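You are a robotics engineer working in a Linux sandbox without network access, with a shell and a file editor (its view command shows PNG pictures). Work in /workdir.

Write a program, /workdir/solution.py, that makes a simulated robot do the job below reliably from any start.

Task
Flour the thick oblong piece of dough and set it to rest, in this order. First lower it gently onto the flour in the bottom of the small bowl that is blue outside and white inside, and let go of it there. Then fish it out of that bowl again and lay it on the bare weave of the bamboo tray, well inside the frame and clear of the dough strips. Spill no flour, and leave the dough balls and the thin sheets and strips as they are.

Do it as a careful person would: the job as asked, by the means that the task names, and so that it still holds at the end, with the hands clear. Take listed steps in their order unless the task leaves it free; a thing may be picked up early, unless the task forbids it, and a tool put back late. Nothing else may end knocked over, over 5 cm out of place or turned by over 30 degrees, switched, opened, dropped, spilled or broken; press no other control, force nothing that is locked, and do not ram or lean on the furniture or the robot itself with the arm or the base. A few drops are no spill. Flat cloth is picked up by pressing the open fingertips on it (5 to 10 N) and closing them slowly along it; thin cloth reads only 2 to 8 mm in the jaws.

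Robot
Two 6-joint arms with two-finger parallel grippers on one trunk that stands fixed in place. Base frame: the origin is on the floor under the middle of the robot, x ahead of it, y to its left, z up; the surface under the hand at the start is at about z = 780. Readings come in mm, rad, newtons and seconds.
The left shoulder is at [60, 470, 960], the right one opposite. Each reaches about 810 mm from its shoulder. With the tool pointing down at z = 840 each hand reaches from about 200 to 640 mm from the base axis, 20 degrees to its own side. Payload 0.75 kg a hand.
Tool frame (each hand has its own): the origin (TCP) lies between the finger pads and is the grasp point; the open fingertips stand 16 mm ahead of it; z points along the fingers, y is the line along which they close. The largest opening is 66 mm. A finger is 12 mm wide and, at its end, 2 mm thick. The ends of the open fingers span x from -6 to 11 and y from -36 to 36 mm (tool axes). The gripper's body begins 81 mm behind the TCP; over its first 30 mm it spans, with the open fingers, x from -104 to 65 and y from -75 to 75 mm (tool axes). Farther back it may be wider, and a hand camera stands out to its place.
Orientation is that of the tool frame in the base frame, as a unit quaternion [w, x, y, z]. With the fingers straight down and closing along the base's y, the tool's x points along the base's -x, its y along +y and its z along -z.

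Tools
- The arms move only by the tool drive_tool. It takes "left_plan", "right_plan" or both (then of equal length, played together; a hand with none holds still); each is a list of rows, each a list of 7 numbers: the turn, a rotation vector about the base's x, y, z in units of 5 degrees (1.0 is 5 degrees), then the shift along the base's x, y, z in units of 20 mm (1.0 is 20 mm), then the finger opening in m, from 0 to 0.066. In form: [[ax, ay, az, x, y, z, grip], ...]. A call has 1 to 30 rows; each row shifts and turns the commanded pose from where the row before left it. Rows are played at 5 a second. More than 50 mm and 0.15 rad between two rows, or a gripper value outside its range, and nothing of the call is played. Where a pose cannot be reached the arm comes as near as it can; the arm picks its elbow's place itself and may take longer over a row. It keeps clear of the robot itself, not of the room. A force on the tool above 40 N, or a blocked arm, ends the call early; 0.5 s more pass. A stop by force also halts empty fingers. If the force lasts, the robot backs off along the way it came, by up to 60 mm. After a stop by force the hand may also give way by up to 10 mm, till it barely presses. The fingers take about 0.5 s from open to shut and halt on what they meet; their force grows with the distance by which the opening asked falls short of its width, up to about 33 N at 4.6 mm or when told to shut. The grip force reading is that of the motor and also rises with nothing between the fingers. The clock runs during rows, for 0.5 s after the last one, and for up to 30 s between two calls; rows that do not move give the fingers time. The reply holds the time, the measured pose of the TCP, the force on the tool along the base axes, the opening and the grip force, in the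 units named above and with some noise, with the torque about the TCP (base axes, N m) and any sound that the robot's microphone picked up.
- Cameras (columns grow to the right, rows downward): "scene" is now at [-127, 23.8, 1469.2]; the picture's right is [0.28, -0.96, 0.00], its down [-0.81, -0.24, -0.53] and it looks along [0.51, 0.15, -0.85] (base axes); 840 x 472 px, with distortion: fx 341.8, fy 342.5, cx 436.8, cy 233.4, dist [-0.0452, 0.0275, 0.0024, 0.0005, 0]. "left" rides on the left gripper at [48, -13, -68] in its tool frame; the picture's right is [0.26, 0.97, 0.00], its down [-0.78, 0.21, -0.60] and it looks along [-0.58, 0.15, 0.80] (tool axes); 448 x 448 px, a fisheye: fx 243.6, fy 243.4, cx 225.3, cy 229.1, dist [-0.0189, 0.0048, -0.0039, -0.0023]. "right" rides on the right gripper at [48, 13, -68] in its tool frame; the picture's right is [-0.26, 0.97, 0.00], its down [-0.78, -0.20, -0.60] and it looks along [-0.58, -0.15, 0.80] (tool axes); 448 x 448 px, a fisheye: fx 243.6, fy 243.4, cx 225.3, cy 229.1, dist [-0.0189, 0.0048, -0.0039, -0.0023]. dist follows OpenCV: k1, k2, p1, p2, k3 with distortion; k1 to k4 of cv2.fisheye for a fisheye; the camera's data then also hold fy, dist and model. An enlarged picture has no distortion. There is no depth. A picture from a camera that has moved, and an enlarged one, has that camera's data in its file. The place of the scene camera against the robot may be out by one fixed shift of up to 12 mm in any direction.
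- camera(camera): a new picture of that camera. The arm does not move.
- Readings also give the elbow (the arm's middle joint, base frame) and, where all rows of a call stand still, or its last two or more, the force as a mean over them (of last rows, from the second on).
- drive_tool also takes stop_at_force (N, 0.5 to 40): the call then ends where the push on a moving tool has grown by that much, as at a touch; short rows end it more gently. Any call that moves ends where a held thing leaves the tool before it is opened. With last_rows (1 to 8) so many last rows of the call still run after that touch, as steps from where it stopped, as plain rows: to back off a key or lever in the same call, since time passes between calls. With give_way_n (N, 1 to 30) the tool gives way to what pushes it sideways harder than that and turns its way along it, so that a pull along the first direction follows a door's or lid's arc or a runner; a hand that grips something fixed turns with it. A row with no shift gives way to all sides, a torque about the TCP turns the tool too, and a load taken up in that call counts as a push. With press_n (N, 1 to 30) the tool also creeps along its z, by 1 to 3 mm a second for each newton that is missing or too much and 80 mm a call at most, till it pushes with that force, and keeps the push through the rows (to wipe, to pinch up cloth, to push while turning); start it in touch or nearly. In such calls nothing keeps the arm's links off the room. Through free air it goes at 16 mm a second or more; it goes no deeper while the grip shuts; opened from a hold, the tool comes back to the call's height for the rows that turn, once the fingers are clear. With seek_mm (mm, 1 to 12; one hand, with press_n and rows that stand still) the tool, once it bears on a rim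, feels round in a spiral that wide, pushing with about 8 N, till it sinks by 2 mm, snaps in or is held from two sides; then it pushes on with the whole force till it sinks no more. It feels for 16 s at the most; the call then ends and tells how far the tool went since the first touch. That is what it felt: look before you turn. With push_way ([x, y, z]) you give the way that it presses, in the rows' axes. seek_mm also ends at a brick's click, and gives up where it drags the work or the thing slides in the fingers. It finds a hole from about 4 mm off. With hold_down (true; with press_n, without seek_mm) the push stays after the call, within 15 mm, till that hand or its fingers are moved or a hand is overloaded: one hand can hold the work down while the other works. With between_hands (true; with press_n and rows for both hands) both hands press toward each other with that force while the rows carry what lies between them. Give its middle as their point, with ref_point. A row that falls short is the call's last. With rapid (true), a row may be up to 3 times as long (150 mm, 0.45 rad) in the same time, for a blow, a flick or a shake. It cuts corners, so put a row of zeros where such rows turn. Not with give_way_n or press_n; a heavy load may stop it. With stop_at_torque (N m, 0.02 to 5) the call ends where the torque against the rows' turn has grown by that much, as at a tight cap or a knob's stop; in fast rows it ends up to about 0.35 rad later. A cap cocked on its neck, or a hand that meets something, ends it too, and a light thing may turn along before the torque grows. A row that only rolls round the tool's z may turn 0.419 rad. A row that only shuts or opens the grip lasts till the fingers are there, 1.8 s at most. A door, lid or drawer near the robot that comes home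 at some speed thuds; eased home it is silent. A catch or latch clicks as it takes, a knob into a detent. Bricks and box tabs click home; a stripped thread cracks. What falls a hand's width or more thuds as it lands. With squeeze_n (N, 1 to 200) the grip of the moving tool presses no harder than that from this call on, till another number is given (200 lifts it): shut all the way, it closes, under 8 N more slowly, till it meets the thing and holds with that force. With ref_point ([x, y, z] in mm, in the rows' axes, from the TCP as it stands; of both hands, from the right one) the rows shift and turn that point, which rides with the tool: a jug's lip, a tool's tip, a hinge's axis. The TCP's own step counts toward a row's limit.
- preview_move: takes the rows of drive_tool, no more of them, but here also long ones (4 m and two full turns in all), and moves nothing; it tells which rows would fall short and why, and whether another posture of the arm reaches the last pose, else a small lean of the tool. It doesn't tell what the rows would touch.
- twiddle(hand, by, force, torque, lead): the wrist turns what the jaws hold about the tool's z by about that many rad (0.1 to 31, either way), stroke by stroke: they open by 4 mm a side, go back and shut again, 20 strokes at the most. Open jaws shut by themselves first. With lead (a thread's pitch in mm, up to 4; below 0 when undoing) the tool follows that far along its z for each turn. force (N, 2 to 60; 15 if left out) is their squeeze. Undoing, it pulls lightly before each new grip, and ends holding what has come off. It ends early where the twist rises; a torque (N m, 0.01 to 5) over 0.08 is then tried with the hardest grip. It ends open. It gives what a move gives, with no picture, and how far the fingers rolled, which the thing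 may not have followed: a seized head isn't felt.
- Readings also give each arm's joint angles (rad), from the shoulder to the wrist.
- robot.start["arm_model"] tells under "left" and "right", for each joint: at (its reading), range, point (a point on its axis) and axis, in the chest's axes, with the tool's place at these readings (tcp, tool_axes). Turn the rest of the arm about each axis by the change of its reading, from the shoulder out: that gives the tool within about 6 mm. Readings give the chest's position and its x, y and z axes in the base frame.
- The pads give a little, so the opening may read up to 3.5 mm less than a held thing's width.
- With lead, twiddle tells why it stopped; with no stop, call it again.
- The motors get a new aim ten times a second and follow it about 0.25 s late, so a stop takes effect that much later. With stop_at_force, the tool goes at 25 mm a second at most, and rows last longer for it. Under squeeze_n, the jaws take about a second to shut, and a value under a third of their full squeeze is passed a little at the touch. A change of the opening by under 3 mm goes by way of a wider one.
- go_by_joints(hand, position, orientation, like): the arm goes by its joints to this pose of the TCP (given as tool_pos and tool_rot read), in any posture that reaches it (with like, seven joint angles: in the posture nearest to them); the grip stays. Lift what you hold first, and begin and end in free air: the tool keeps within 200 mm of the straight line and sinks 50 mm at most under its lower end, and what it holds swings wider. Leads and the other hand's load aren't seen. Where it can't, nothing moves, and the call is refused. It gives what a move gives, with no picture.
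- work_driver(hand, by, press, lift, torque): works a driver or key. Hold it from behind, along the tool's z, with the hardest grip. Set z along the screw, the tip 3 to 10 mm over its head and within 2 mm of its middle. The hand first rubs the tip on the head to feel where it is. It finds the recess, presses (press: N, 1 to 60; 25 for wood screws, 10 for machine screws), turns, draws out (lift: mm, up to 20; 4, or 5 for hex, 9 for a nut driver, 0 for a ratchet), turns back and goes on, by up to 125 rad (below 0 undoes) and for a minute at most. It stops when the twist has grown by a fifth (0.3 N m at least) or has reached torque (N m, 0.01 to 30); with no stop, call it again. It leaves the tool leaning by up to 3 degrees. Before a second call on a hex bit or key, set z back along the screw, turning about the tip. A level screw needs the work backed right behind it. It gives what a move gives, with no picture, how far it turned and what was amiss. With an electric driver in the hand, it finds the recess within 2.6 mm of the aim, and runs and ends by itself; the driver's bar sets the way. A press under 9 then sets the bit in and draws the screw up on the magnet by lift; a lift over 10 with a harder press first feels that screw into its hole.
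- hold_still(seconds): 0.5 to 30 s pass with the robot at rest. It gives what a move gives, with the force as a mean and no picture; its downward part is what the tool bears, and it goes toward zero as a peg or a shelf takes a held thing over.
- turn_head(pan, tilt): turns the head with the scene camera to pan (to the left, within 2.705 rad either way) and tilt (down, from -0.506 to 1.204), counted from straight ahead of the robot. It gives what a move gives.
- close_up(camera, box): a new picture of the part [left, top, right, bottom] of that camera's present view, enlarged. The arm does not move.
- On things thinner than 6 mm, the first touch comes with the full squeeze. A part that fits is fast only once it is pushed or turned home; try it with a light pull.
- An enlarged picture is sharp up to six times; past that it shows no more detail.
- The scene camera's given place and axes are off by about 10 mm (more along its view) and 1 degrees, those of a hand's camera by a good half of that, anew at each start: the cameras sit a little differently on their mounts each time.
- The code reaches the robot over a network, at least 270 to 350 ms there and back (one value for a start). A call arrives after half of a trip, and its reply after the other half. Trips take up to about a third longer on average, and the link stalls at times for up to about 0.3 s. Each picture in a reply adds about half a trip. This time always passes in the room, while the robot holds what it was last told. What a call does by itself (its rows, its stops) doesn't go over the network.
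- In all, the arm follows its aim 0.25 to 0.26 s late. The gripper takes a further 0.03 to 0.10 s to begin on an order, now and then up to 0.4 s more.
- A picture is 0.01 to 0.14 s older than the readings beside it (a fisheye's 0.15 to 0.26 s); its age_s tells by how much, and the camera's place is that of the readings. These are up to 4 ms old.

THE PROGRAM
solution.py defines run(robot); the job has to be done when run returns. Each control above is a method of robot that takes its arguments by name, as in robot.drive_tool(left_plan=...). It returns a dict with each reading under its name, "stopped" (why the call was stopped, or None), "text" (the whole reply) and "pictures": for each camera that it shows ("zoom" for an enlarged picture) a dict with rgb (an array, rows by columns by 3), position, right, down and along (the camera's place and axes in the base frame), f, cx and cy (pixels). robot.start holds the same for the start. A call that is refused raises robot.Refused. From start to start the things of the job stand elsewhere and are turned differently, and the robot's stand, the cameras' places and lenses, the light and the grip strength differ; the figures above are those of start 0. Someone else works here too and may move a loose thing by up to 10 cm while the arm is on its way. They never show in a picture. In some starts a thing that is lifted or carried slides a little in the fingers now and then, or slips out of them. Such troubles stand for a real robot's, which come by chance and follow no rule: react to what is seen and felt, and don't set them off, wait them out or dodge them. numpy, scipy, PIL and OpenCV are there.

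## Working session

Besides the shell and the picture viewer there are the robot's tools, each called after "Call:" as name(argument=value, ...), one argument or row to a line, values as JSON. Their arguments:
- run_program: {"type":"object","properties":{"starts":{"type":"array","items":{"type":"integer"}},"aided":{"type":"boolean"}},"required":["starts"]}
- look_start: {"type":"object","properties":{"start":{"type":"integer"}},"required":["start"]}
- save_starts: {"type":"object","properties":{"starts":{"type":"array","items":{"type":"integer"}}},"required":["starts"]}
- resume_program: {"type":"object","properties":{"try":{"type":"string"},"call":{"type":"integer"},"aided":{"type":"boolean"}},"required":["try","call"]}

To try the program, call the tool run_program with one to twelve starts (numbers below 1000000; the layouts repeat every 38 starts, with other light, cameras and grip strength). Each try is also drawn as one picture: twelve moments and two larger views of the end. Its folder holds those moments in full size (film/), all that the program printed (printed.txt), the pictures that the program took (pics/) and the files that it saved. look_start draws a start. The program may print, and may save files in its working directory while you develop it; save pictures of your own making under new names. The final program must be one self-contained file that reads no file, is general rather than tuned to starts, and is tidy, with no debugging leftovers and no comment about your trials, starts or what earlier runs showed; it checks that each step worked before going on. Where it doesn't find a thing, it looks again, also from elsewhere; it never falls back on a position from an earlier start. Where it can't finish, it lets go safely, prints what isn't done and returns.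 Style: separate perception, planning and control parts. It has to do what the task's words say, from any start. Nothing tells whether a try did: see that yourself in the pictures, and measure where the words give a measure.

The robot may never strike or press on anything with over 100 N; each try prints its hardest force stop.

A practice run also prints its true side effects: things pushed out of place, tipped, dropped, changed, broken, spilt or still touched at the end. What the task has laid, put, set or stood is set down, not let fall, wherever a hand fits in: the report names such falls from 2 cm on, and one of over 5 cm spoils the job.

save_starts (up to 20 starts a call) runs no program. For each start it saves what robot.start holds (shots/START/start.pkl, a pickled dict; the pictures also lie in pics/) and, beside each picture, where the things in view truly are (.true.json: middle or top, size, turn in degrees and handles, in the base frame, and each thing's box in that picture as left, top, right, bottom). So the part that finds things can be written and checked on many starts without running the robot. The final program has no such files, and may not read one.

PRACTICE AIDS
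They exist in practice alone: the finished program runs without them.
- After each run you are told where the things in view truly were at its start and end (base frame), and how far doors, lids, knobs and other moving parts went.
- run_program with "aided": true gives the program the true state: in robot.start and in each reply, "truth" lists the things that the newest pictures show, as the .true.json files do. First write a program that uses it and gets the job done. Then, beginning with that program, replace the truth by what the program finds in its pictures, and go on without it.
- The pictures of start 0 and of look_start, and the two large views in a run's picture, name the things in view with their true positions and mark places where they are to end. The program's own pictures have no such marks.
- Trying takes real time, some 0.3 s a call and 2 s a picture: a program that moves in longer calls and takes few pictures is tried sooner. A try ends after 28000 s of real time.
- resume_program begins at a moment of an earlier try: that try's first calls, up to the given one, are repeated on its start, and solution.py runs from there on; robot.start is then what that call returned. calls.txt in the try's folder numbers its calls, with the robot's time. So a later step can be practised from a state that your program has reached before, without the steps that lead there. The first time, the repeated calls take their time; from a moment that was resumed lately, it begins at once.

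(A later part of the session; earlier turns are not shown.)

View /tmp/m.png

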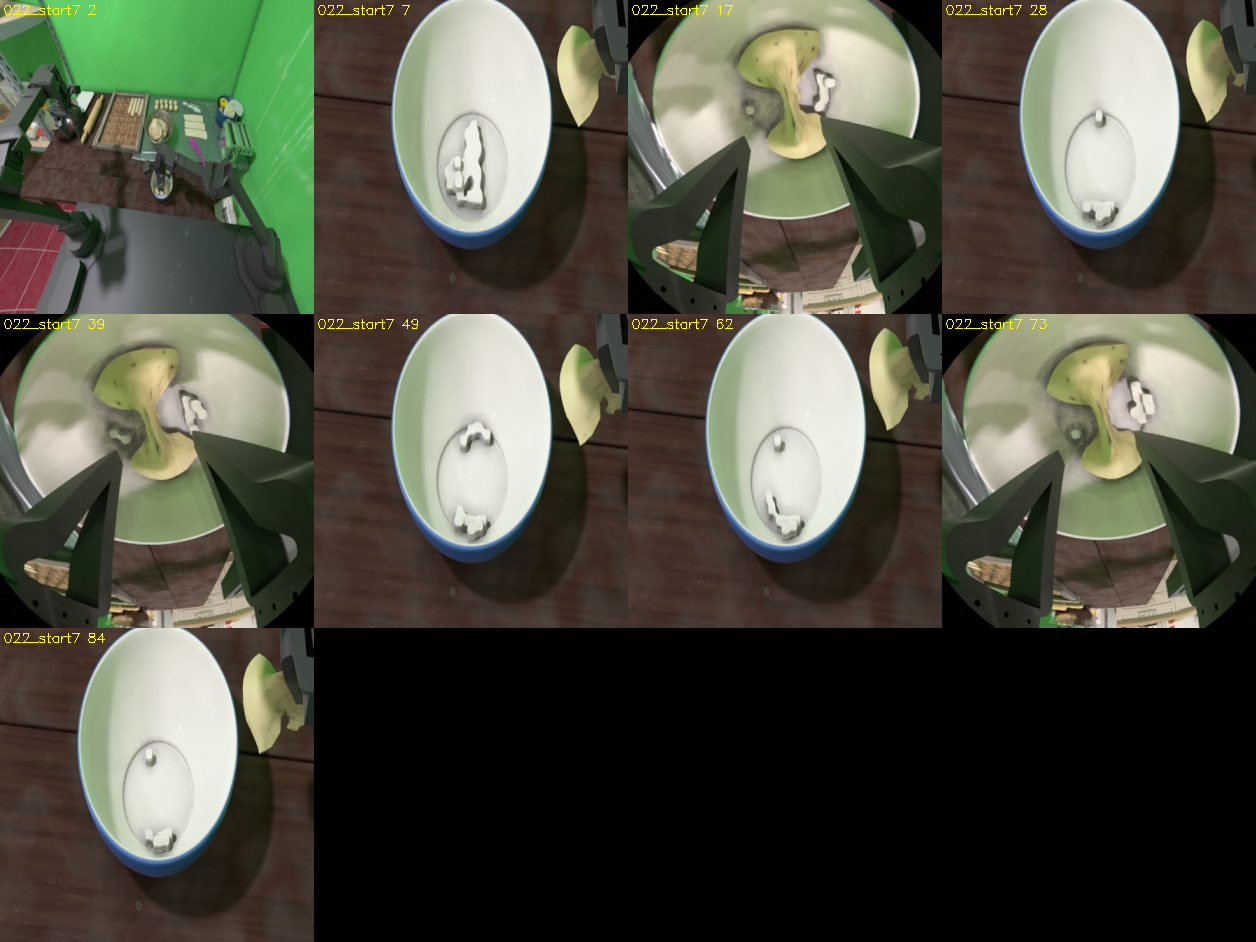

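```bash
cd /workdir; cat src/a_head.py src/b_cam.py src/c_bowl.py
```

```text
"""Flour the thick piece of dough in the small bowl and lay it on the bamboo tray.

Lengths are in mm and angles in rad, in the robot's base frame, unless noted.
"""
from collections import namedtuple
from contextlib import suppress
from itertools import cycle

import cv2
import numpy as np
from scipy import ndimage
from scipy.optimize import least_squares, minimize
from scipy.spatial.transform import Rotation

UP = np.array([0.0, 0.0, 1.0])
TIPS = np.array([0.0, 0.0, 16.0])    # between the fingertips, in the tool's axes
FULL_GAP = 66.0                      # widest opening of the jaws

TABLE_Z = 780.0
TABLE_FRONT = np.array([330.0, 0.0])  # the part of the table between the arms
RIM_Z = TABLE_Z + 68.0               # the small bowl
RIM_RADIUS = 74.0
FLOUR_Z = TABLE_Z + 10.0
WEAVE_Z = TABLE_Z + 9.0              # the tray
DOUGH_THICKNESS = 9.0
DOUGH_RADIUS = 49.0                  # from its middle to its corners


class Trouble(Exception):
    """A step did not work; the job looks again and goes on from what it sees."""


# ======================================================================
# Geometry
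# ======================================================================

def rotation(vector):
    return cv2.Rodrigues(np.asarray(vector, float))[0]


def rotation_vector(matrix):
    return cv2.Rodrigues(matrix)[0].ravel()


def wrap(angle, period=2 * np.pi):
    return (angle + period / 2) % period - period / 2


def direction(angle):
    return np.array([np.cos(angle), np.sin(angle)])


def bearing(vector):
    return float(np.arctan2(vector[1], vector[0]))


def at_height(xy, z):
    xy = np.asarray(xy, float)[..., :2]
    return np.concatenate([xy, np.full(xy.shape[:-1] + (1,), float(z))], -1)


def tool_axes(heading, lean=0.0):
    """Fingers down, the tool's x along the heading, and the fingers leaning towards it."""
    return rotation(UP * heading) @ np.diag([1.0, -1.0, -1.0]) @ rotation([0.0, lean, 0.0])


def split_axes(axes):
    """Heading and tilt (a level rotation vector) of a tool that points roughly down."""
    axis = np.cross(-UP, axes[:, 2])
    size = np.linalg.norm(axis)
    tilt = axis * np.arctan2(size, -axes[2, 2]) / max(size, 1e-9)
    return bearing(rotation(-tilt) @ axes[:, 0]), tilt


class Kinematics:
    """One arm's six moving joints, from robot.start["arm_model"]."""

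    LEVER = 200.0        # weighs angles against lengths
    RESERVE = 20.0       # the arm stays this much short of full stretch

    def __init__(self, start, side):
        model = start["arm_model"][side]
        chest = np.array(start["chest position"], float)
        axes = np.array(model["axis"], float)
        self.used = np.flatnonzero(np.linalg.norm(axes, axis=1) > 0.5)
        self.axes = axes[self.used] / np.linalg.norm(axes[self.used], axis=1, keepdims=True)
        self.points = np.array(model["point"], float)[self.used] + chest
        self.home = np.array(model["at"], float)[self.used]
        self.limits = np.array(model["range"], float)[self.used]
        self.home_tcp = np.array(model["tcp"], float) + chest
        self.home_axes = Rotation.from_matrix(np.array(model["tool_axes"]).T).as_matrix()
        self.shoulder, elbow, wrist = self.points[[1, 2, 4]]
        self.reach = np.linalg.norm(elbow - self.shoulder) + np.linalg.norm(wrist - elbow) - self.RESERVE
        self.hand_length = np.linalg.norm(self.home_tcp - wrist) + TIPS[2]

    def spare_reach(self, tips, axes):
        return self.reach - np.linalg.norm(tips - self.hand_length * axes[:, 2] - self.shoulder)

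    def lean_out(self, tips, axes):
        """The axes, leant away from the shoulder just so far that the fingertips get to their place."""
        pivot = np.cross(tips - self.shoulder, UP)
        step = rotation(0.002 * pivot / np.linalg.norm(pivot))
        for _ in range(400):
            if self.spare_reach(tips, axes) >= 0:
                break
            axes = step @ axes
        return axes

    def forward(self, joints):
        """TCP, tool axes and Jacobian."""
        turn, shift, axes, points = np.eye(3), np.zeros(3), [], []
        for axis, point, angle in zip(self.axes, self.points, joints - self.home):
            axes.append(turn @ axis)
            points.append(turn @ point + shift)
            step = rotation(axis * angle)
            shift = shift + turn @ (point - step @ point)
            turn = turn @ step
        tcp = turn @ self.home_tcp + shift
        axes = np.array(axes)
        jacobian = np.vstack([np.cross(axes, tcp - np.array(points)).T, axes.T * self.LEVER])
        return tcp, turn @ self.home_axes, jacobian

    def inverse(self, tcp, axes, seed):
        joints = np.array(seed, float)
        for _ in range(40):
            now_tcp, now_axes, jacobian = self.forward(joints)
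            miss = np.r_[tcp - now_tcp, self.LEVER * rotation_vector(axes @ now_axes.T)]
            if np.linalg.norm(miss) < 0.05:
                break
            step = np.linalg.solve(jacobian.T @ jacobian + 20 * np.eye(6), jacobian.T @ miss)
            joints = np.clip(joints + step / max(1.0, np.abs(step).max() / 0.3), *self.limits.T)
        return joints

# ======================================================================
# Perception: cameras
# ======================================================================

Shot = namedtuple("Shot", "picture gap loaded")


def camera_pose(picture):
    axes = np.array([picture["right"], picture["down"], picture["along"]], float).T
    return np.array(picture["position"], float), Rotation.from_matrix(axes).as_matrix()


class View:
    """A picture with the camera that took it."""

    def __init__(self, picture, pose=None):
        self.rgb = np.ascontiguousarray(picture["rgb"], np.uint8)
        self.position, self.axes = pose or camera_pose(picture)
        self.focal = np.array([picture["f"], picture.get("fy", picture["f"])], float)
        self.centre = np.array([picture["cx"], picture["cy"]], float)
        self.fisheye = picture.get("model") == "fisheye"
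        self.dist = np.array(picture.get("dist", np.zeros(5)), float)
        self.clear = np.ones(self.rgb.shape[:2], np.uint8)     # pixels that show the room

    def _fisheye_radius(self, angle):
        k, square = self.dist, angle * angle
        return angle * (1 + square * (k[0] + square * (k[1] + square * (k[2] + square * k[3]))))

    def pixels(self, local):
        """Pixels of points given in the camera's own axes."""
        x, y, z = local[..., 0], local[..., 1], local[..., 2]
        if self.fisheye:
            radius = np.hypot(x, y) + 1e-9
            gain = self._fisheye_radius(np.minimum(np.arctan2(radius, z), 1.4)) / radius
            return np.stack([x * gain, y * gain], -1) * self.focal + self.centre
        k = self.dist
        x, y = (np.clip(v / np.maximum(z, 1e-3), -3, 3) for v in (x, y))
        square = x * x + y * y
        gain = 1 + square * (k[0] + square * (k[1] + square * k[4]))
        u = x * gain + 2 * k[2] * x * y + k[3] * (square + 2 * x * x)
        v = y * gain + 2 * k[3] * x * y + k[2] * (square + 2 * y * y)
        return np.stack([u, v], -1) * self.focal + self.centre

    def project(self, points):
        return self.pixels((np.asarray(points, float) - self.position) @ self.axes)

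    def sample(self, points):
        """Colours at an array of points, and whether each of them is in clear sight."""
        pixels = self.project(points)
        return lookup(self.rgb, pixels), lookup(self.clear, pixels) > 0.99


def lookup(image, pixels):
    """Interpolated values of an image at a two-dimensional array of pixels."""
    pixels = pixels.astype(np.float32)
    return cv2.remap(np.asarray(image, np.float32), pixels[..., 0], pixels[..., 1], cv2.INTER_LINEAR)


class TopView:
    """A view redrawn on a level plane, with columns along x and rows along y."""

    def __init__(self, view, centre, half, z, step):
        self.step = step
        self.corner = np.asarray(centre, float)[:2] - np.asarray(half, float)
        xs, ys = (np.arange(0, 2 * h, step) for h in np.broadcast_to(half, 2))
        self.xy = np.stack(np.meshgrid(xs, ys), -1) + self.corner
        self.rgb, self.seen = view.sample(at_height(self.xy, z))

    def place(self, pixel):
        return self.corner + self.step * np.asarray(pixel, float)

    def pixel(self, xy):
        return (np.asarray(xy, float) - self.corner) / self.step

    def mask(self, outline):
        return cv2.fillPoly(np.zeros(self.seen.shape, np.uint8), [np.round(self.pixel(outline)).astype(np.int32)], 1) > 0


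def log_colour(rgb):
    return np.log(np.asarray(rgb, np.float32) + 8.0)


def disc(radius):
    size = 2 * int(round(radius)) + 1
    return cv2.getStructuringElement(cv2.MORPH_ELLIPSE, (size, size))


class HandCamera:
    """A hand's camera. It learns its true mount from the outline of the fingers."""

    # The outline of a finger near its tip, in the tool's axes; y counts outwards from the pad.
    OUTLINE = np.array([[11.4, 17.8, -18.0], [5.4, 0.1, 16.0], [-5.4, 0.1, 16.3], [-26.6, 6.0, -42.0]])
    # Rough bodies that hide the room from the camera.
    FINGER_TIP = [(x, y, z) for xs, ys, z in (((-6, 6), (0, 3), 17), ((-24, 17), (4, 26), -32))
                  for x in xs for y in ys]
    FINGER_BASE = [(x, y, z) for x in (-31, 25) for y in (4, 30) for z in (-32, -75)]
    LOAD = [(x, y, z) for x in (-44, 44) for y in (-34, 34) for z in (4, 22)]
    FIELD = 1.0          # half angle of the useful part of the fisheye

    def __init__(self, picture, tcp, axes):
        self.lens = View(picture)
        self.given_place = axes.T @ (self.lens.position - tcp)
        self.given_axes = axes.T @ self.lens.axes
        self.error = np.zeros(6)         # shift, then turn in degrees, in the tool's axes

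    def _mount(self, error):
        return self.given_place + error[:3], rotation(np.radians(error[3:])) @ self.given_axes

    def _pixels(self, points, error):
        place, axes = self._mount(error)
        return self.lens.pixels((points - place) @ axes)

    @staticmethod
    def _both_fingers(points, gap):
        points = np.asarray(points, float) + [0.0, gap / 2, 0.0]
        return np.array([points, points * [1, -1, 1]])

    def _contrast(self, images, error, shifts, width):
        """Mean contrast across the fingers' outline, for each further shift of the mount."""
        jumps = []
        for image, gap in images:
            corners = self._both_fingers(self.OUTLINE, gap)
            for edge, count in enumerate((14, 6, 20)):
                part = np.linspace(0.08, 0.92, count)[:, None]
                points = corners[:, edge, None] * (1 - part) + corners[:, edge + 1, None] * part
                pixels = self._pixels(points - shifts[:, None, None], error)
                across = np.gradient(pixels, axis=2)[..., ::-1] * [1, -1]
                across *= width / np.linalg.norm(across, axis=-1, keepdims=True)
                sides = [lookup(image, (pixels + s * across).reshape(len(shifts), -1, 2)) for s in (1, -1)]
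                jumps.append(np.abs(sides[0] - sides[1]).mean(-1))
        jumps = np.concatenate(jumps, 1)
        return (jumps / (jumps + 0.4)).mean(1)

    def calibrate(self, shots):
        """Fits the mount to pictures that show the fingers before something pale."""
        images = [(cv2.GaussianBlur(log_colour(shot.picture["rgb"]), (0, 0), 0.8), shot.gap) for shot in shots]
        steps = np.arange(-16.0, 16.1, 1.6)
        shifts = np.stack(np.meshgrid(steps, steps, steps), -1).reshape(-1, 3)
        shifts = shifts[np.linalg.norm(shifts, axis=1) < 19]
        best = shifts[np.argsort(-self._contrast(images, np.zeros(6), shifts, 3.0))[:3]]

        def cost(error):
            return 0.002 * np.sum(error[3:] ** 2) - self._contrast(images, error, np.zeros((1, 3)), 1.3)[0]

        fits = [minimize(cost, np.r_[shift, 0, 0, 0], method="L-BFGS-B", options={"eps": 0.05, "maxiter": 15})
                for shift in best]
        self.error = min(fits, key=lambda fit: fit.fun).x

    def read_pose(self, picture):
        """The fingertips and the tool's axes as they were read with a picture."""
        position, axes = camera_pose(picture)
        axes = axes @ self.given_axes.T
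        return position + axes @ (TIPS - self.given_place), axes

    def pose(self, tips, axes):
        """The camera's place and axes for a pose of the fingertips."""
        place, turn = self._mount(self.error)
        return tips + axes @ (place - TIPS), axes @ turn

    def clear_pixels(self, gap, loaded):
        clear = np.zeros(self.lens.clear.shape, np.uint8)
        cv2.circle(clear, tuple(int(c) for c in self.lens.centre), int(self.FIELD * self.lens.focal[0]), 1, -1)
        bodies = [*self._both_fingers(self.FINGER_TIP, gap), *self._both_fingers(self.FINGER_BASE, gap)]
        for points in bodies + [np.array(self.LOAD, float)] * loaded:
            points = ((points[:, None] + points[None]) / 2).reshape(-1, 3)
            cv2.fillConvexPoly(clear, cv2.convexHull(self._pixels(points, self.error).astype(np.int32)), 0)
        return cv2.erode(clear, disc(2))


class HandError:
    """How a hand truly lies against its readings: a tilt that swings with the arm, and a height."""

    def __init__(self, shoulder, values=(0.0, 0.0, 0.0, 0.0)):
        self.shoulder = shoulder
        self.tilt, self.lift = np.radians(values[:3]), values[3] * UP

    def _turn(self, tips):
        return rotation(rotation(UP * bearing(tips - self.shoulder)) @ self.tilt)

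    def to_true(self, tips, axes):
        return tips + self.lift, self._turn(tips) @ axes

    def to_read(self, tips, axes):
        return tips - self.lift, self._turn(tips).T @ axes


# ======================================================================
# Perception: the bowl
# ======================================================================

Rim = namedtuple("Rim", "middle points")


def bowl_candidates(view, centre, half):
    """Middles of pale discs as large as the bowl's rim, the clearest first."""
    top = TopView(view, centre, np.asarray(half) + 100.0, RIM_Z, 3.0)
    pale = cv2.GaussianBlur(log_colour(top.rgb.min(-1)), (0, 0), 0.8)
    score, count = np.zeros(pale.shape), np.zeros(pale.shape)
    for angle in np.arange(32) * np.pi / 16:
        shifts = [-np.round(direction(angle)[::-1] * (RIM_RADIUS + d) / top.step).astype(int) for d in (-11, 11)]
        inner, outer = (np.roll(pale, shift, (0, 1)) for shift in shifts)
        seen = np.roll(top.seen, shifts[0], (0, 1)) & np.roll(top.seen, shifts[1], (0, 1))
        score += seen * np.clip(inner - outer, -0.6, 0.6) / 0.6
        count += seen
    score /= np.maximum(count, 14)
    peaks = np.argwhere((score == ndimage.maximum_filter(score, 21)) & (score > 0.55))
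    middles = []
    for row, column in sorted(peaks, key=lambda p: -score[tuple(p)]):
        near = np.linalg.norm(top.xy - top.xy[row, column], axis=-1) < 30
        middle = top.xy[near & (score > score[row, column] - 0.05)].mean(0)
        if all(np.linalg.norm(middle - other) > 30 for other in middles):
            middles.append(middle)
    return middles


def trace_rim(view, middle):
    """The rim's middle and points on it, or None where no such circle shows."""
    spokes = direction(np.arange(120) * np.pi / 60).T
    radius = RIM_RADIUS
    for span in (16.0, 6.0):
        radii = radius + np.arange(-span, span, 0.25)
        rgb, seen = view.sample(at_height(middle + spokes[:, None] * radii[:, None], RIM_Z))
        fall = -ndimage.gaussian_filter1d(rgb[..., 0], 3.0, axis=1, order=1)
        fall *= ndimage.minimum_filter1d(seen, 13, axis=1)
        strength = fall.max(1)
        good = strength > max(1.0, 0.2 * np.percentile(strength, 90))
        if good.sum() < 30:
            return None
        points = (middle + spokes * radii[fall.argmax(1), None])[good]
        fit = least_squares(lambda v: np.linalg.norm(points - v[:2], axis=1) - v[2], np.r_[middle, radius],
                            loss="cauchy", f_scale=span / 8)
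        middle, radius = fit.x[:2], fit.x[2]
    points = points[np.abs(fit.fun) < 2.0]
    if len(points) < 36 or abs(radius - RIM_RADIUS) > 10:
        return None
    return Rim(middle, at_height(points, RIM_Z))


def is_blue_outside(view, middle):
    angles = bearing(view.position[:2] - middle) + np.linspace(-0.7, 0.7, 20)
    spots = middle + direction(angles).T[:, None] * (RIM_RADIUS + np.arange(0.0, 14.0))[:, None]
    colour = log_colour(view.sample(at_height(spots, RIM_Z))[0])
    return np.median((colour[..., 2] - colour[..., 0]).max(1)) > 0.15


def find_rims(view, centre, half):
    return filter(None, (trace_rim(view, middle) for middle in bowl_candidates(view, centre, half)))


def find_rim(view, near):
    """The bowl's rim in a view from above, or None. Far from where it is expected, more of it must show."""
    return next((rim for rim in find_rims(view, near, 110.0)
                 if len(rim.points) > 55 or np.linalg.norm(rim.middle - near) < 40), None)


def find_bowl(view, centre, half):
    """The middle of the blue and white bowl in a view from the side, or None."""
    return next((rim.middle for rim in find_rims(view, centre, half)
                 if len(rim.points) > 80 and is_blue_outside(view, rim.middle)), None)


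def fit_hand_error(camera, shoulder, sightings, middle):
    """The hand's error that makes one level circle of all sightings of the rim, its middle and the misfit.

    A sighting is a picture with the lines of sight to the rim, in the camera's axes.
    """
    poses = [camera.read_pose(picture) for picture, _ in sightings]

    def misses(values):
        error, parts = HandError(shoulder, values), []
        for pose, (_, lines) in zip(poses, sightings):
            position, axes = camera.pose(*error.to_true(*pose))
            lines = lines @ axes.T
            points = position + lines * (RIM_Z - position[2]) / lines[:, 2:]
            parts.append(np.linalg.norm(points[:, :2] - values[4:], axis=1) - RIM_RADIUS)
        return np.concatenate(parts)

    fit = least_squares(misses, np.r_[np.zeros(4), middle], loss="soft_l1", f_scale=0.4)
    return HandError(shoulder, fit.x), fit.x[4:], np.sqrt(np.mean(fit.fun ** 2))
```

```bash
cd /workdir; cat src/d_dough.py src/e_scene.py src/f_plan.py
```

```text
# ======================================================================
# Perception: the dough, the tray and the table
# ======================================================================

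Dough = namedtuple("Dough", "outline bowl")     # with the middle of the bowl that it lies in, or None


def warmth(rgb):
    """Redness against blue and green, weighed so that shade hardly changes it."""
    return log_colour(rgb) @ np.array([1.7, -0.7, -1.0], np.float32)


def sharp_outlines(top, feature, areas, contrast):
    """Level lines of a feature that enclose a fitting area, each with its sharpness from 0 to 1."""
    steepness = np.hypot(*np.gradient(feature))
    steepness = steepness / (steepness + contrast)
    in_sight = cv2.erode(top.seen.astype(np.uint8), disc(3), borderValue=0) > 0
    if not in_sight.any():
        return
    for level in np.linspace(*np.percentile(feature[in_sight], [1, 99.9]), 24)[1:-1]:
        mask = cv2.morphologyEx(((feature > level) & top.seen).astype(np.uint8), cv2.MORPH_OPEN, disc(2))
        for contour in cv2.findContours(mask, cv2.RETR_LIST, cv2.CHAIN_APPROX_NONE)[0]:
            if areas[0] < cv2.contourArea(contour) * top.step ** 2 < areas[1]:
                columns, rows = contour[:, 0].T
                sharpness = np.where(in_sight[rows, columns], steepness[rows, columns], 0.3)
                yield contour, float(np.sort(sharpness)[:len(rows) * 2 // 3].mean())


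def filled(top, contour):
    return cv2.drawContours(np.zeros(top.seen.shape, np.uint8), [contour], -1, 1, cv2.FILLED) > 0


def box_sides(top, contour):
    return np.sort(cv2.minAreaRect(contour)[1]) * top.step


def middle_of(outline):
    moments = cv2.moments((outline - outline[0]).astype(np.float32))
    return outline[0] + np.array([moments["m10"], moments["m01"]]) / moments["m00"]


def dough_candidates(top):
    """Scores and outlines of pale yellow patches as large as the dough, flat or pinched."""
    rgb = cv2.GaussianBlur(top.rgb, (0, 0), 1.2)
    colour = log_colour(rgb)
    yellow = np.minimum(rgb[..., 0], rgb[..., 1]) - rgb[..., 2]
    unlike_wood = colour[..., 1] - 0.75 * colour[..., 0]
    for feature, contrast in ((np.sqrt(rgb[..., 1]), 0.5), (yellow, 8.0), (unlike_wood, 0.04)):
        for contour, sharpness in sharp_outlines(top, feature, (1800, 5600), contrast):
            width, length = box_sides(top, contour)
            area = cv2.contourArea(contour) * top.step ** 2
            if width < 38 or length > 120 or area < 0.4 * width * length:
                continue
            red, green, blue = np.median(colour[filled(top, contour)], axis=0)
            if green - blue > 0.08 and red - blue > 0.05 and green - red > -0.15 and green > np.log(60):
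                yield sharpness * min(1.0, area / 2500), top.place(contour[:, 0])


def find_dough(top, least, centres, radius):
    """The dough on open ground near one of the centres, or None if nothing scores that much."""
    found = [(score, Dough(outline, None)) for score, outline in dough_candidates(top)
             if score > least and np.linalg.norm(middle_of(outline) - centres, axis=1).min() < radius]
    return max(found, key=lambda item: item[0], default=(0.0, None))[1]


def find_dough_in_bowl(view, bowl):
    """What is yellower than the bowl's wall, or None. Parts in glaring light may be missing."""
    z = FLOUR_Z + 12.0
    top = TopView(view, bowl, RIM_RADIUS, z, 1.0)
    at_rim = top.xy + (view.position[:2] - top.xy) * (RIM_Z - z) / (view.position[2] - z)
    inside = top.seen & (np.linalg.norm(at_rim - bowl, axis=-1) < RIM_RADIUS - 8)
    radius = np.linalg.norm(top.xy - bowl, axis=-1)
    bottom, wall = inside & (radius < 55), inside & (radius > 55) & (radius < RIM_RADIUS - 6)
    if bottom.sum() < 2000 or wall.sum() < 300:
        return None
    feature = warmth(cv2.GaussianBlur(top.rgb, (0, 0), 1.0))
    plain, yellowest = np.percentile(feature[wall], 85), np.percentile(feature[bottom], 97)
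    mask = (bottom & (feature > plain + max(0.07, 0.22 * (yellowest - plain)))).astype(np.uint8)
    mask = cv2.morphologyEx(cv2.morphologyEx(mask, cv2.MORPH_OPEN, disc(2)), cv2.MORPH_CLOSE, disc(4))
    contours = cv2.findContours(mask, cv2.RETR_EXTERNAL, cv2.CHAIN_APPROX_NONE)[0]
    contour = max(contours, key=cv2.contourArea, default=None)
    if contour is None or np.sum(mask[filled(top, contour)]) < 500 or yellowest - plain < 0.15:
        return None
    return Dough(top.place(contour[:, 0]), bowl)


def find_weave(top):
    """The outline of the tray's bare weave, which leaves out the frame and the strips, or None."""
    rgb = cv2.GaussianBlur(top.rgb, (0, 0), 2.0)
    found = []
    for contour, sharpness in sharp_outlines(top, warmth(rgb), (70000, 160000), 0.04):
        width, length = box_sides(top, contour)
        pale = np.median(rgb[filled(top, contour), 0]) > np.median(rgb[top.seen, 0])
        if pale and 280 < width < 380 and 300 < length < 460:
            found.append((sharpness, top.place(contour[:, 0])))
    return max(found, key=lambda item: item[0], default=(0.0, None))[1]


def bare_table(top):
    """Where the dark wood of the table shows."""
    green = cv2.GaussianBlur(top.rgb[..., 1], (0, 0), 2.0)
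    front = top.seen & (np.abs(top.xy - TABLE_FRONT) < (80, 300)).all(-1)
    return top.seen & (green < 1.6 * np.median(green[front]) + 8)


def lies_as_before(before, now, outline):
    """Whether the weave shows the same pattern in two views, where the arm does not hide it."""
    tops = [TopView(view, middle_of(outline), 220.0, WEAVE_Z, 2.0) for view in (before, now)]
    a, b = (ndimage.gaussian_laplace(log_colour(top.rgb[..., 0]), 1.5) for top in tops)
    ab, aa, bb = (ndimage.gaussian_filter(product, 8.0) for product in (a * b, a * a, b * b))
    inside = ndimage.binary_erosion(tops[0].mask(outline), iterations=10)
    return np.mean((ab > 0.6 * np.sqrt(aa * bb))[inside]) > 0.2


def depth_inside(outline, points):
    """How far each point lies inside an outline; negative outside."""
    polygon = cv2.approxPolyDP(outline.astype(np.float32), 1.5, True)
    return np.array([cv2.pointPolygonTest(polygon, (float(x), float(y)), True) for x, y in points])


class Scene:
    """What one picture of the head camera shows of the table."""

    CENTRE = np.array([600.0, 130.0])
    HALF = np.array([480.0, 650.0])

    def __init__(self, view):
        self.view = view
        self.top = TopView(view, self.CENTRE, self.HALF, TABLE_Z + DOUGH_THICKNESS, 2.0)
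        self.bowl = find_bowl(view, TABLE_FRONT, (300.0, 500.0))
        self.weave = find_weave(self.top)
        self.complete = self.bowl is not None and self.weave is not None

    def dough(self, shoulders, expected):
        """The dough, looked for wherever a hand could get to, or None."""
        in_bowl = find_dough_in_bowl(self.view, self.bowl)
        if in_bowl is not None and expected is not None and np.linalg.norm(expected - self.bowl) < 150:
            return in_bowl
        in_the_open = find_dough(self.top, 0.45, shoulders[:, :2], 750.0)
        return in_bowl if in_the_open is None else in_the_open

    def free_room(self, dough):
        """A map of the distance to things other than the table, the tray and the dough itself."""
        free = bare_table(self.top) | (np.linalg.norm(self.top.xy - dough, axis=-1) < DOUGH_RADIUS + 10)
        return ndimage.distance_transform_edt(free) * self.top.step


# ======================================================================
# Planning
# ======================================================================

Grasp = namedtuple("Grasp", "place yaw width")
Site = namedtuple("Site", "place z in_bowl")

OPEN_LEAN = np.radians(30.0)     # the most that the fingers lean on open ground
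BOWL_LEAN = np.radians(20.0)     # and in the bowl, where more would bring the hand onto the rim
LEAN_SLACK = np.radians(6.0)     # allowed on top where a close look moves the goal


def site_at(scene, place):
    if np.linalg.norm(place - scene.bowl) < 50:
        return Site(scene.bowl, FLOUR_Z, True)
    return Site(place, WEAVE_Z if depth_inside(cv2.convexHull(np.float32(scene.weave)), [place])[0] > 0 else TABLE_Z, False)


def posture(arm, site, yaw):
    """Axes and least lean of a hand whose level jaws close across the yaw."""
    tips = at_height(site.place, site.z)
    middle = outward_yaw(arm, site.place) + np.pi
    heading = middle + wrap(yaw - middle, np.pi)
    for lean in np.radians(np.arange(0.0, 45.0, 0.5)):
        axes = tool_axes(heading, -lean)
        if arm.spare_reach(tips, axes) >= 0:
            break
    return axes, lean


def outward_yaw(arm, place):
    return bearing(place - arm.shoulder[:2])


def lean_at(arm, site, yaw=None):
    return posture(arm, site, outward_yaw(arm, site.place) if yaw is None else yaw)[1]


def can_work_at(arm, site, yaw=None):
    return lean_at(arm, site, yaw) <= (BOWL_LEAN if site.in_bowl else OPEN_LEAN)


def yaw_for(arms, site):
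    """The way to lay the dough so that each of the arms that can work there does so with little lean."""
    arms = [arm for arm in arms if can_work_at(arm, site)] or arms[:1]

    def cost(yaw):
        turns = [wrap(yaw - outward_yaw(arm, site.place), np.pi) for arm in arms]
        return max(lean_at(arm, site, yaw) for arm in arms) + 0.02 * np.sum(np.square(turns))

    return min(np.radians(np.arange(0.0, 180.0, 5.0)), key=cost)


def span_across(outline, place, yaw, band):
    """The dough's two edges along the closing line, within a band about that line."""
    along, across = ((outline - place) @ np.array([direction(yaw), direction(yaw + np.pi / 2)]).T).T
    across = across[np.abs(along) < band]
    return (across.min(), across.max()) if len(across) else (-FULL_GAP, FULL_GAP)


def centred_grasp(outline, place, yaw, band):
    low, high = span_across(outline, place, yaw, band)
    return Grasp(place + direction(yaw + np.pi / 2) * (low + high) / 2, yaw, high - low)


def plan_grasp(dough):
    """Across the dough where it is narrowest near its middle; in a bowl, across its length at the deepest place."""
    outline, bowl = dough
    middle = middle_of(outline)
    if bowl is not None:
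        moments = cv2.moments(cv2.convexHull((outline - middle).astype(np.float32)))
        yaw = bearing((moments["mu20"] - moments["mu02"], 2 * moments["mu11"])) / 2
        shift = 0.7 * (bowl - middle) @ direction(yaw)
        return centred_grasp(outline, middle + shift * direction(yaw), yaw, 8.0)
    grasps = [centred_grasp(outline, middle + shift * direction(yaw), yaw, 8.0)
              for yaw in np.radians(np.arange(0.0, 180.0, 2.0)) for shift in np.arange(-12.0, 12.1, 2.0)]
    return min(grasps, key=lambda grasp: grasp.width + 0.03 * np.sum((grasp.place - middle) ** 2))


def grid(centre, half, step):
    xs, ys = (np.arange(-h, h + 1, step) for h in np.broadcast_to(half, 2))
    return np.stack(np.meshgrid(xs, ys), -1).reshape(-1, 2) + centre


def overreach(arm, places):
    return np.maximum(0.0, np.linalg.norm(places - arm.shoulder[:2], axis=-1) - arm.kinematics.reach + 10)


def tray_site(arms, weave):
    """A place on the bare weave, far from the frame and the strips and in easy reach."""
    places = grid(middle_of(weave), 220.0, 8.0)
    room = depth_inside(weave, places)
    strain = np.min([overreach(arm, places) for arm in arms], axis=0)
    score = np.minimum(room, 90 + 0.4 * (room - 90)) - 0.004 * strain ** 2
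    return Site(places[np.argmax(score)], WEAVE_Z, False)


def relay_site(arms, scene, dough):
    """Bare table where one hand can leave the dough for the other."""
    places = grid(TABLE_FRONT + (50.0, 0.0), (70.0, 200.0), 8.0)
    room = lookup(scene.free_room(dough), scene.top.pixel(places)[None])[0]
    room = np.minimum(room, np.linalg.norm(places - scene.bowl, axis=1) - RIM_RADIUS - 15)
    score = np.minimum(room, 75 + 0.1 * (room - 75)) - sum(0.002 * overreach(arm, places) ** 2 for arm in arms)
    return Site(places[np.argmax(score)], TABLE_Z, False)


def detour(scene, start, goal):
    """A point to pass on the way, so that the load stays over the table and the tray."""
    top = scene.top
    free = bare_table(top) | (np.linalg.norm(top.xy - start, axis=-1) < DOUGH_RADIUS + 10)
    free |= ndimage.distance_transform_edt(~top.mask(scene.weave)) * top.step < 50
    sight = at_height(scene.bowl, RIM_Z) - scene.view.position
    behind_bowl = scene.bowl + sight[:2] * (TABLE_Z - RIM_Z) / sight[2]
    free |= np.linalg.norm(top.xy - behind_bowl, axis=-1) < RIM_RADIUS + 22
    room = ndimage.distance_transform_edt(free) * top.step
    points = grid((start + goal) / 2, np.abs(goal - start) / 2, 15.0)
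    cost = 0.0
    for end in (start, goal):
        leg = np.linspace(end, points, 20)
        crowding = np.maximum(0.0, 1 - lookup(room, top.pixel(leg)) / 90).mean(0)
        cost = cost + np.linalg.norm(points - end, axis=1) * (1 + 4 * crowding)
    return points[np.argmin(cost)]
```

```bash
cd /workdir; cat src/g_arm.py src/h_skills.py
```

```text
# ======================================================================
# Control: the arms and the head
# ======================================================================

class Link:
    """The robot with its newest readings."""

    def __init__(self, robot):
        self.robot = robot
        self.readings = robot.start

    def call(self, name, **arguments):
        try:
            reply = getattr(self.robot, name)(**arguments)
        except self.robot.Refused as refusal:
            raise Trouble(f"{name} was refused: {refusal}") from refusal
        if "left_tool_pos" in reply:
            self.readings = reply
        return reply


class Arm:
    """Brings the fingertips to true poses, allowing for the play that friction gives the joints."""

    PLAY = np.array([0.006, 0.042, 0.018, 0.009, 0.011, 0.006]) / 2
    ROW_SHIFT = 45.0
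    ROW_TURN = 0.14
    MOST_LEAN = np.radians(45.0)
    SLIDING_SQUEEZE = 25.0
    HOLDING_SQUEEZE = 3.0
    LEAST_GAP = 2.5          # the pads must not meet through the dough

    def __init__(self, link, side):
        self.link, self.side = link, side
        self.kinematics = Kinematics(link.readings, side)
        self.shoulder = self.kinematics.shoulder
        self.camera = HandCamera(link.readings["pictures"][side], *self._read_tcp())
        self.error = HandError(self.shoulder)
        self.calibrated = False
        self.lead = np.zeros(6)          # how far each joint's aim is ahead of it, within its play
        self.asked_gap = FULL_GAP
        self.holding = False
        self.parked = False

    def _reading(self, name):
        return np.array(self.link.readings[f"{self.side}_{name}"], float)

    def _read_tcp(self):
        return self._reading("tool_pos"), Rotation.from_quat(np.roll(self._reading("tool_rot"), -1)).as_matrix()

    def _joints(self):
        return self.kinematics.inverse(*self._read_tcp(), self._reading("joint angles")[self.kinematics.used])

    @property
    def pose(self):
        tcp, axes = self._read_tcp()
        return self.error.to_true(tcp + axes @ TIPS, axes)

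    @property
    def tips(self):
        return self.pose[0]

    @property
    def gap(self):
        return float(np.clip(self._reading("finger_gap"), 0.0, FULL_GAP))

    @property
    def empty(self):
        return self.gap < self.LEAST_GAP + 1 and self._reading("finger_force") < 0.7

    def spare_reach(self, tips, axes):
        return self.kinematics.spare_reach(*self.error.to_read(tips, axes))

    def shoot(self):
        picture = self.link.call("camera", camera=self.side)["pictures"][self.side]
        return Shot(picture, self.gap, self.holding)

    def view(self, shot, error=None):
        pose = (error or self.error).to_true(*self.camera.read_pose(shot.picture))
        view = View(shot.picture, self.camera.pose(*pose))
        view.clear = self.camera.clear_pixels(shot.gap, shot.loaded)
        return view

    def _path(self, tips, axes, step):
        """TCP poses, as they should read, along a straight line; the wrist rolls within its range."""
        ends = []
        for place, turn in (self.pose, (tips, axes)):
            heading, tilt = split_axes(turn)
            middle = bearing(place - self.shoulder) + np.pi
            ends.append(np.r_[place, tilt, middle + wrap(heading - middle)])
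        change = ends[1] - ends[0]
        count = int(max(np.linalg.norm(change[:3]) / step, np.linalg.norm(change[3:]) / 0.1)) + 1
        for state in np.linspace(*ends, count + 1)[1:]:
            place, turn = self.error.to_read(state[:3], rotation(state[3:6]) @ tool_axes(state[6]))
            turn = self.kinematics.lean_out(place, turn)
            yield place - turn @ TIPS, turn

    def _rows(self, shift, turn=np.zeros(3)):
        count = int(max(np.linalg.norm(shift) / self.ROW_SHIFT, np.linalg.norm(turn) / self.ROW_TURN)) + 1
        row = np.r_[np.degrees(turn) / 5 / count, shift / 20 / count, self.asked_gap / 1000]
        return [row.tolist()] * count

    def _is_harmless(self, stop):
        """Dough that yields is reported as having left the jaws, and a stretched arm's friction as a level force."""
        stretched = self.spare_reach(*self.pose) < 15 and abs(self._reading("force")[2]) < 15
        return "left the tool" in stop or ("force" in stop and stretched)

    def _drive(self, rows, **options):
        """Plays the rows. False if they were cut short with nothing amiss."""
        self.parked = False
        for first in range(0, len(rows), 30):
            plan = {f"{self.side}_plan": rows[first:first + 30]}
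            stop = self.link.call("drive_tool", **plan, **options)["stopped"]
            if stop:
                self.lead = np.zeros(6)
                self.link.call("hold_still", seconds=0.5)
            if self.holding and self.empty:
                self.holding = False
                raise Trouble(f"the {self.side} hand has lost the dough")
            if stop and not self._is_harmless(stop):
                raise Trouble(f"the {self.side} arm {stop}")
            if stop:
                return False
        return True

    def _go(self, tips, axes, step):
        kinematics = self.kinematics
        (tcp, turn), joints = self._read_tcp(), self._joints()
        lead, run, rows = self.lead, np.zeros(6), []
        ahead = kinematics.forward(joints)[2] @ lead
        rest = joints
        for next_tcp, next_turn in self._path(tips, axes, step):
            joints = kinematics.inverse(next_tcp, next_turn, joints)
            change = np.where(np.abs(joints - rest) > 0.0008 + 0.1 * self.PLAY, joints - rest, 0.0)
            rest = rest + change
            run = np.where(change * run < 0, 0.0, run) + change
            lead = np.where(change != 0, np.sign(change) * self.PLAY, lead)
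            next_ahead = kinematics.forward(joints)[2] @ lead
            extra = next_ahead - ahead
            rows += self._rows(next_tcp - tcp + extra[:3],
                               rotation_vector(next_turn @ turn.T) + extra[3:] / kinematics.LEVER)
            tcp, turn, ahead = next_tcp, next_turn, next_ahead
        if not self._drive(rows):
            return False
        short = joints - self._joints()
        dragged = np.abs(run) > np.abs(short) + 0.002
        self.lead = np.where(dragged, lead, np.clip(lead + short, -self.PLAY, self.PLAY))
        return True

    def move(self, tips, axes, step=30.0):
        """Goes straight to a pose, by about `step` a row, leaning out where the arm is too short."""
        if -self.kinematics.lean_out(tips, axes)[2, 2] < np.cos(self.MOST_LEAN):
            raise Trouble(f"the place is too far for the {self.side} hand")
        if not any(self._go(tips, axes, step) for _ in range(3)) or np.linalg.norm(self.tips - tips) > 45:
            raise Trouble(f"the {self.side} hand did not get to its place")

    def rise(self, z, step=15.0):
        tips, axes = self.pose
        if tips[2] < z - 3:
            self.move(at_height(tips, z), axes, step)

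    def _work_jaws(self, gap):
        rows = []
        for self.asked_gap in np.linspace(self.gap, gap, max(1, int(abs(gap - self.gap) / 4.5)) + 1)[1:]:
            rows += self._rows(np.zeros(3))
        return self._drive(rows, squeeze_n=self.SLIDING_SQUEEZE)

    def grip(self):
        """Slides the fingers together slowly, then holds lightly."""
        for _ in range(4):
            if self.gap < 11 or self._work_jaws(8.0):
                break
        self.asked_gap, self.holding = self.LEAST_GAP, True
        self._drive(self._rows(np.zeros(3)) * 2, squeeze_n=self.HOLDING_SQUEEZE)

    def let_go(self, gap):
        self.holding = False
        if not any(self._work_jaws(gap) for _ in range(3)) or self.gap < gap / 2:
            raise Trouble(f"the {self.side} hand did not open")

    def ease_down(self, z, lowest):
        """Sinks to just above z, then by small steps till the fingertips rest lightly on something.

        Returns whether they did so above the lowest level.
        """
        self.sink(self.tips[2] - z - 3)
        pressed = max(0.0, self.tips[2] - z - 4)
        while pressed < 2.5:
            aim = self.tips[2] - 2.0
            if aim < lowest - 1:
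                return False
            self.sink(2.0)
            short = self.tips[2] - aim
            pressed = pressed + short if short > 1.0 else 0.0
        self.sink(1.0 - pressed)
        return True

    def sink(self, depth):
        """Lowers the aim straight down, which leaves the joints' play as it is."""
        count = int(abs(depth) / 4) + 1
        self._drive(self._rows(-depth / count * UP) * count)

    def park(self):
        """Up and aside, out of the head camera's sight of the table."""
        if not self.parked:
            self.rise(RIM_Z + 60)
            place = self.shoulder + [240.0, 90.0 * np.sign(self.shoulder[1]), 80.0]
            self.move(place, tool_axes(np.pi), 40.0)
            self.parked = True


class Head:
    """The head camera. Its aim is trued on a thing whose place a hand has measured."""

    POSES = ((0.1, 0.85), (-0.1, 0.95), (0.3, 0.8))
    WORK_AREA = ((200, 0), (260, -330), (500, -420), (260, 330), (520, 740), (1000, 400))

    def __init__(self, link):
        self.link = link
        self.poses = cycle(self.POSES)
        self.box = None
        self.correction = np.eye(3)

    def look_elsewhere(self):
        pan, tilt = next(self.poses)
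        self.link.call("turn_head", pan=pan, tilt=tilt)
        view = View(self.link.call("camera", camera="scene")["pictures"]["scene"])
        pixels = view.project(at_height(self.WORK_AREA, TABLE_Z))
        self.box = [int(v) for v in np.clip([pixels.min(0), pixels.max(0)], 0, view.rgb.shape[1::-1]).ravel()]

    def shoot(self):
        if self.box is None:
            self.look_elsewhere()
        return self.link.call("close_up", camera="scene", box=self.box)["pictures"]["zoom"]

    def view(self, picture):
        position, axes = camera_pose(picture)
        return View(picture, (position, self.correction @ axes))

    def true_up(self, view, seen, measured):
        a, b = ((point - view.position) / np.linalg.norm(point - view.position) for point in (seen, measured))
        self.correction = rotation(np.cross(a, b)) @ self.correction


# ======================================================================
# Control: what a hand does
# ======================================================================

CARRY_Z = RIM_Z + 26.0
BOWL_GAP = 40.0          # jaws opened this far stay clear of the bowl's wall


def look_for(arm, name, find):
    """What `find` makes out in the hand's view; at need the hand rises and looks again."""
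    for z in (0.0, CARRY_Z + 30, CARRY_Z + 100):
        arm.rise(z)
        found = find(arm.view(arm.shoot()))
        if found is not None:
            return found
    raise Trouble(f"the {arm.side} hand does not see the {name}")


def see_bowl(arm, near):
    return look_for(arm, "bowl", lambda view: find_rim(view, near)).middle


def sight_rim(arm, shot, near, errors):
    """The rim's middle and the lines of sight to it, under that error of the hand which shows it best."""
    found = [(find_rim(view, near), view) for view in (arm.view(shot, error) for error in errors)]
    rim, view = max(found, key=lambda item: len(item[0].points) if item[0] else 0)
    if rim is None:
        raise Trouble(f"the {arm.side} hand does not see the bowl")
    return rim.middle, (rim.points - view.position) @ view.axes


def fit_hand(arm, shots, bowl, errors):
    arm.camera.calibrate(shots)
    for _ in range(3):
        sightings = [(shot.picture, sight_rim(arm, shot, bowl, errors)[1]) for shot in shots]
        error, bowl, misfit = fit_hand_error(arm.camera, arm.shoulder, sightings, bowl)
        errors = [error]
    if misfit > 1.8:
        raise Trouble("the bowl's rim does not show alike from all sides")
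    return error


def calibrate(arm, bowl):
    """Finds the true mount of the camera and the true tilt and height of the hand. Returns the bowl's place."""
    guesses = [HandError(arm.shoulder, (roll, pitch, 0.0, 0.0)) for roll in (0, -4, 4) for pitch in (0, -4, 4, -8, 8)]
    shots = []
    for back, side, height, gap in ((50, 30, 85, 44), (40, -25, 45, 22), (45, 0, 28, 66), (15, 0, 24, 36)):
        arm.asked_gap = gap
        for _ in range(2):
            aimed_at, yaw = bowl, outward_yaw(arm, bowl)
            place = bowl - back * direction(yaw) + side * direction(yaw + np.pi / 2)
            arm.move(at_height(place, RIM_Z + height), tool_axes(yaw + np.pi))
            shot = arm.shoot()
            bowl = sight_rim(arm, shot, bowl, guesses)[0]
            if np.linalg.norm(bowl - aimed_at) < 50:
                break
        shots.append(shot)
    arm.error, arm.calibrated = fit_hand(arm, shots, bowl, guesses), True
    arm.rise(CARRY_Z + 20)
    return bowl


def see_dough(arm, site, radius):
    """The dough near a site, by the hand's camera."""
    def find(view):
        if site.in_bowl:
            rim = find_rim(view, site.place)
            return None if rim is None else find_dough_in_bowl(view, rim.middle)
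        top = TopView(view, site.place, radius + 50, site.z + 5, (view.position[2] - site.z) / 220)
        return find_dough(top, 0.25, [site.place], radius)

    return look_for(arm, "dough", find)


def hover(arm, site, yaw):
    """Takes the open hand high over a site and returns the dough that it sees there."""
    arm.asked_gap = FULL_GAP
    arm.move(at_height(site.place, CARRY_Z + 30), posture(arm, site, yaw)[0])
    return see_dough(arm, site, 150.0)


def approach_dough(arm, site, yaw):
    """Comes down over the dough by stages, looking anew at each."""
    grasp = plan_grasp(hover(arm, site, yaw))
    for z in (CARRY_Z,) if site.in_bowl else (CARRY_Z, site.z + 50, site.z + 30):
        site = site._replace(place=grasp.place)
        arm.move(at_height(site.place, z), posture(arm, site, grasp.yaw)[0], 10.0)
        grasp = plan_grasp(see_dough(arm, site, 50.0))
        if np.linalg.norm(grasp.place - site.place) > 20:
            raise Trouble("the dough is no longer where it was")
    return grasp, posture(arm, site._replace(place=grasp.place), grasp.yaw)[0]


def straddle(arm, site, grasp, axes):
    """Centres the open jaws just above the dough."""
    z = site.z + 15
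    spare = (arm.asked_gap - grasp.width) / 2
    for attempt in range(3):
        if attempt:
            arm.move(at_height(grasp.place, z + 15), axes, 5.0)
        arm.move(at_height(grasp.place, z), axes, 5.0)
        if spare < 4 and not site.in_bowl:
            outline = see_dough(arm, site._replace(place=grasp.place), 25.0).outline
            grasp = centred_grasp(outline, grasp.place, grasp.yaw, 14.0)
        if abs((arm.tips[:2] - grasp.place) @ direction(grasp.yaw + np.pi / 2)) < max(1.6, 0.6 * spare):
            break


def touch_down(arm, z):
    if not arm.ease_down(z, z - 20):
        raise Trouble("the fingertips did not meet the surface")


def pick(arm, site, yaw):
    """Takes the dough across its middle and lifts it."""
    grasp, axes = approach_dough(arm, site, yaw)
    arm.asked_gap = float(np.clip(grasp.width + 16, BOWL_GAP, FULL_GAP))
    if site.in_bowl:
        arm.move(at_height(grasp.place, RIM_Z - 8), axes, 8.0)
    straddle(arm, site, grasp, axes)
    if site.in_bowl:
        arm.ease_down(FLOUR_Z + 2, FLOUR_Z + 3)
    else:
        touch_down(arm, site.z)
    arm.grip()
    arm.move(at_height(arm.tips, site.z + 42), axes, 7.0)
    arm.rise(CARRY_Z, 12.0)


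def carry(arm, via, site, yaw):
    arm.move(at_height(via, CARRY_Z), tool_axes(outward_yaw(arm, via) + np.pi), 25.0)
    arm.move(at_height(site.place, CARRY_Z), posture(arm, site, yaw)[0], 25.0)


def lower_into_bowl(arm, site, yaw):
    """Lowers the held dough onto the flour and lets go. Returns the site as the hand found it."""
    for z in (CARRY_Z - 4, RIM_Z + 10, RIM_Z - 20):
        for _ in range(4):
            site = site._replace(place=see_bowl(arm, site.place))
            axes, lean = posture(arm, site, yaw)
            if lean > BOWL_LEAN + LEAN_SLACK:
                raise Trouble(f"the bowl is too far for the {arm.side} hand")
            if np.linalg.norm(arm.tips[:2] - site.place) < 12:
                break
            arm.rise(CARRY_Z)
            arm.move(at_height(site.place, CARRY_Z), axes, 15.0)
        else:
            raise Trouble("the hand did not get over the middle of the bowl")
        arm.move(at_height(site.place, z), axes, 8.0)
    arm.move(at_height(site.place, FLOUR_Z + 16), axes, 5.0)
    arm.ease_down(FLOUR_Z + 1, FLOUR_Z)
    arm.let_go(BOWL_GAP)
    return site


def set_down(arm, site, yaw):
    """Leaves the held dough at the site under the hand. Returns where that was."""
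    if site.in_bowl:
        return lower_into_bowl(arm, site, yaw)
    arm.move(at_height(site.place, site.z + 24), posture(arm, site, yaw)[0], 10.0)
    arm.ease_down(site.z + 4, site.z + 2)
    arm.let_go(FULL_GAP)
    return site
```

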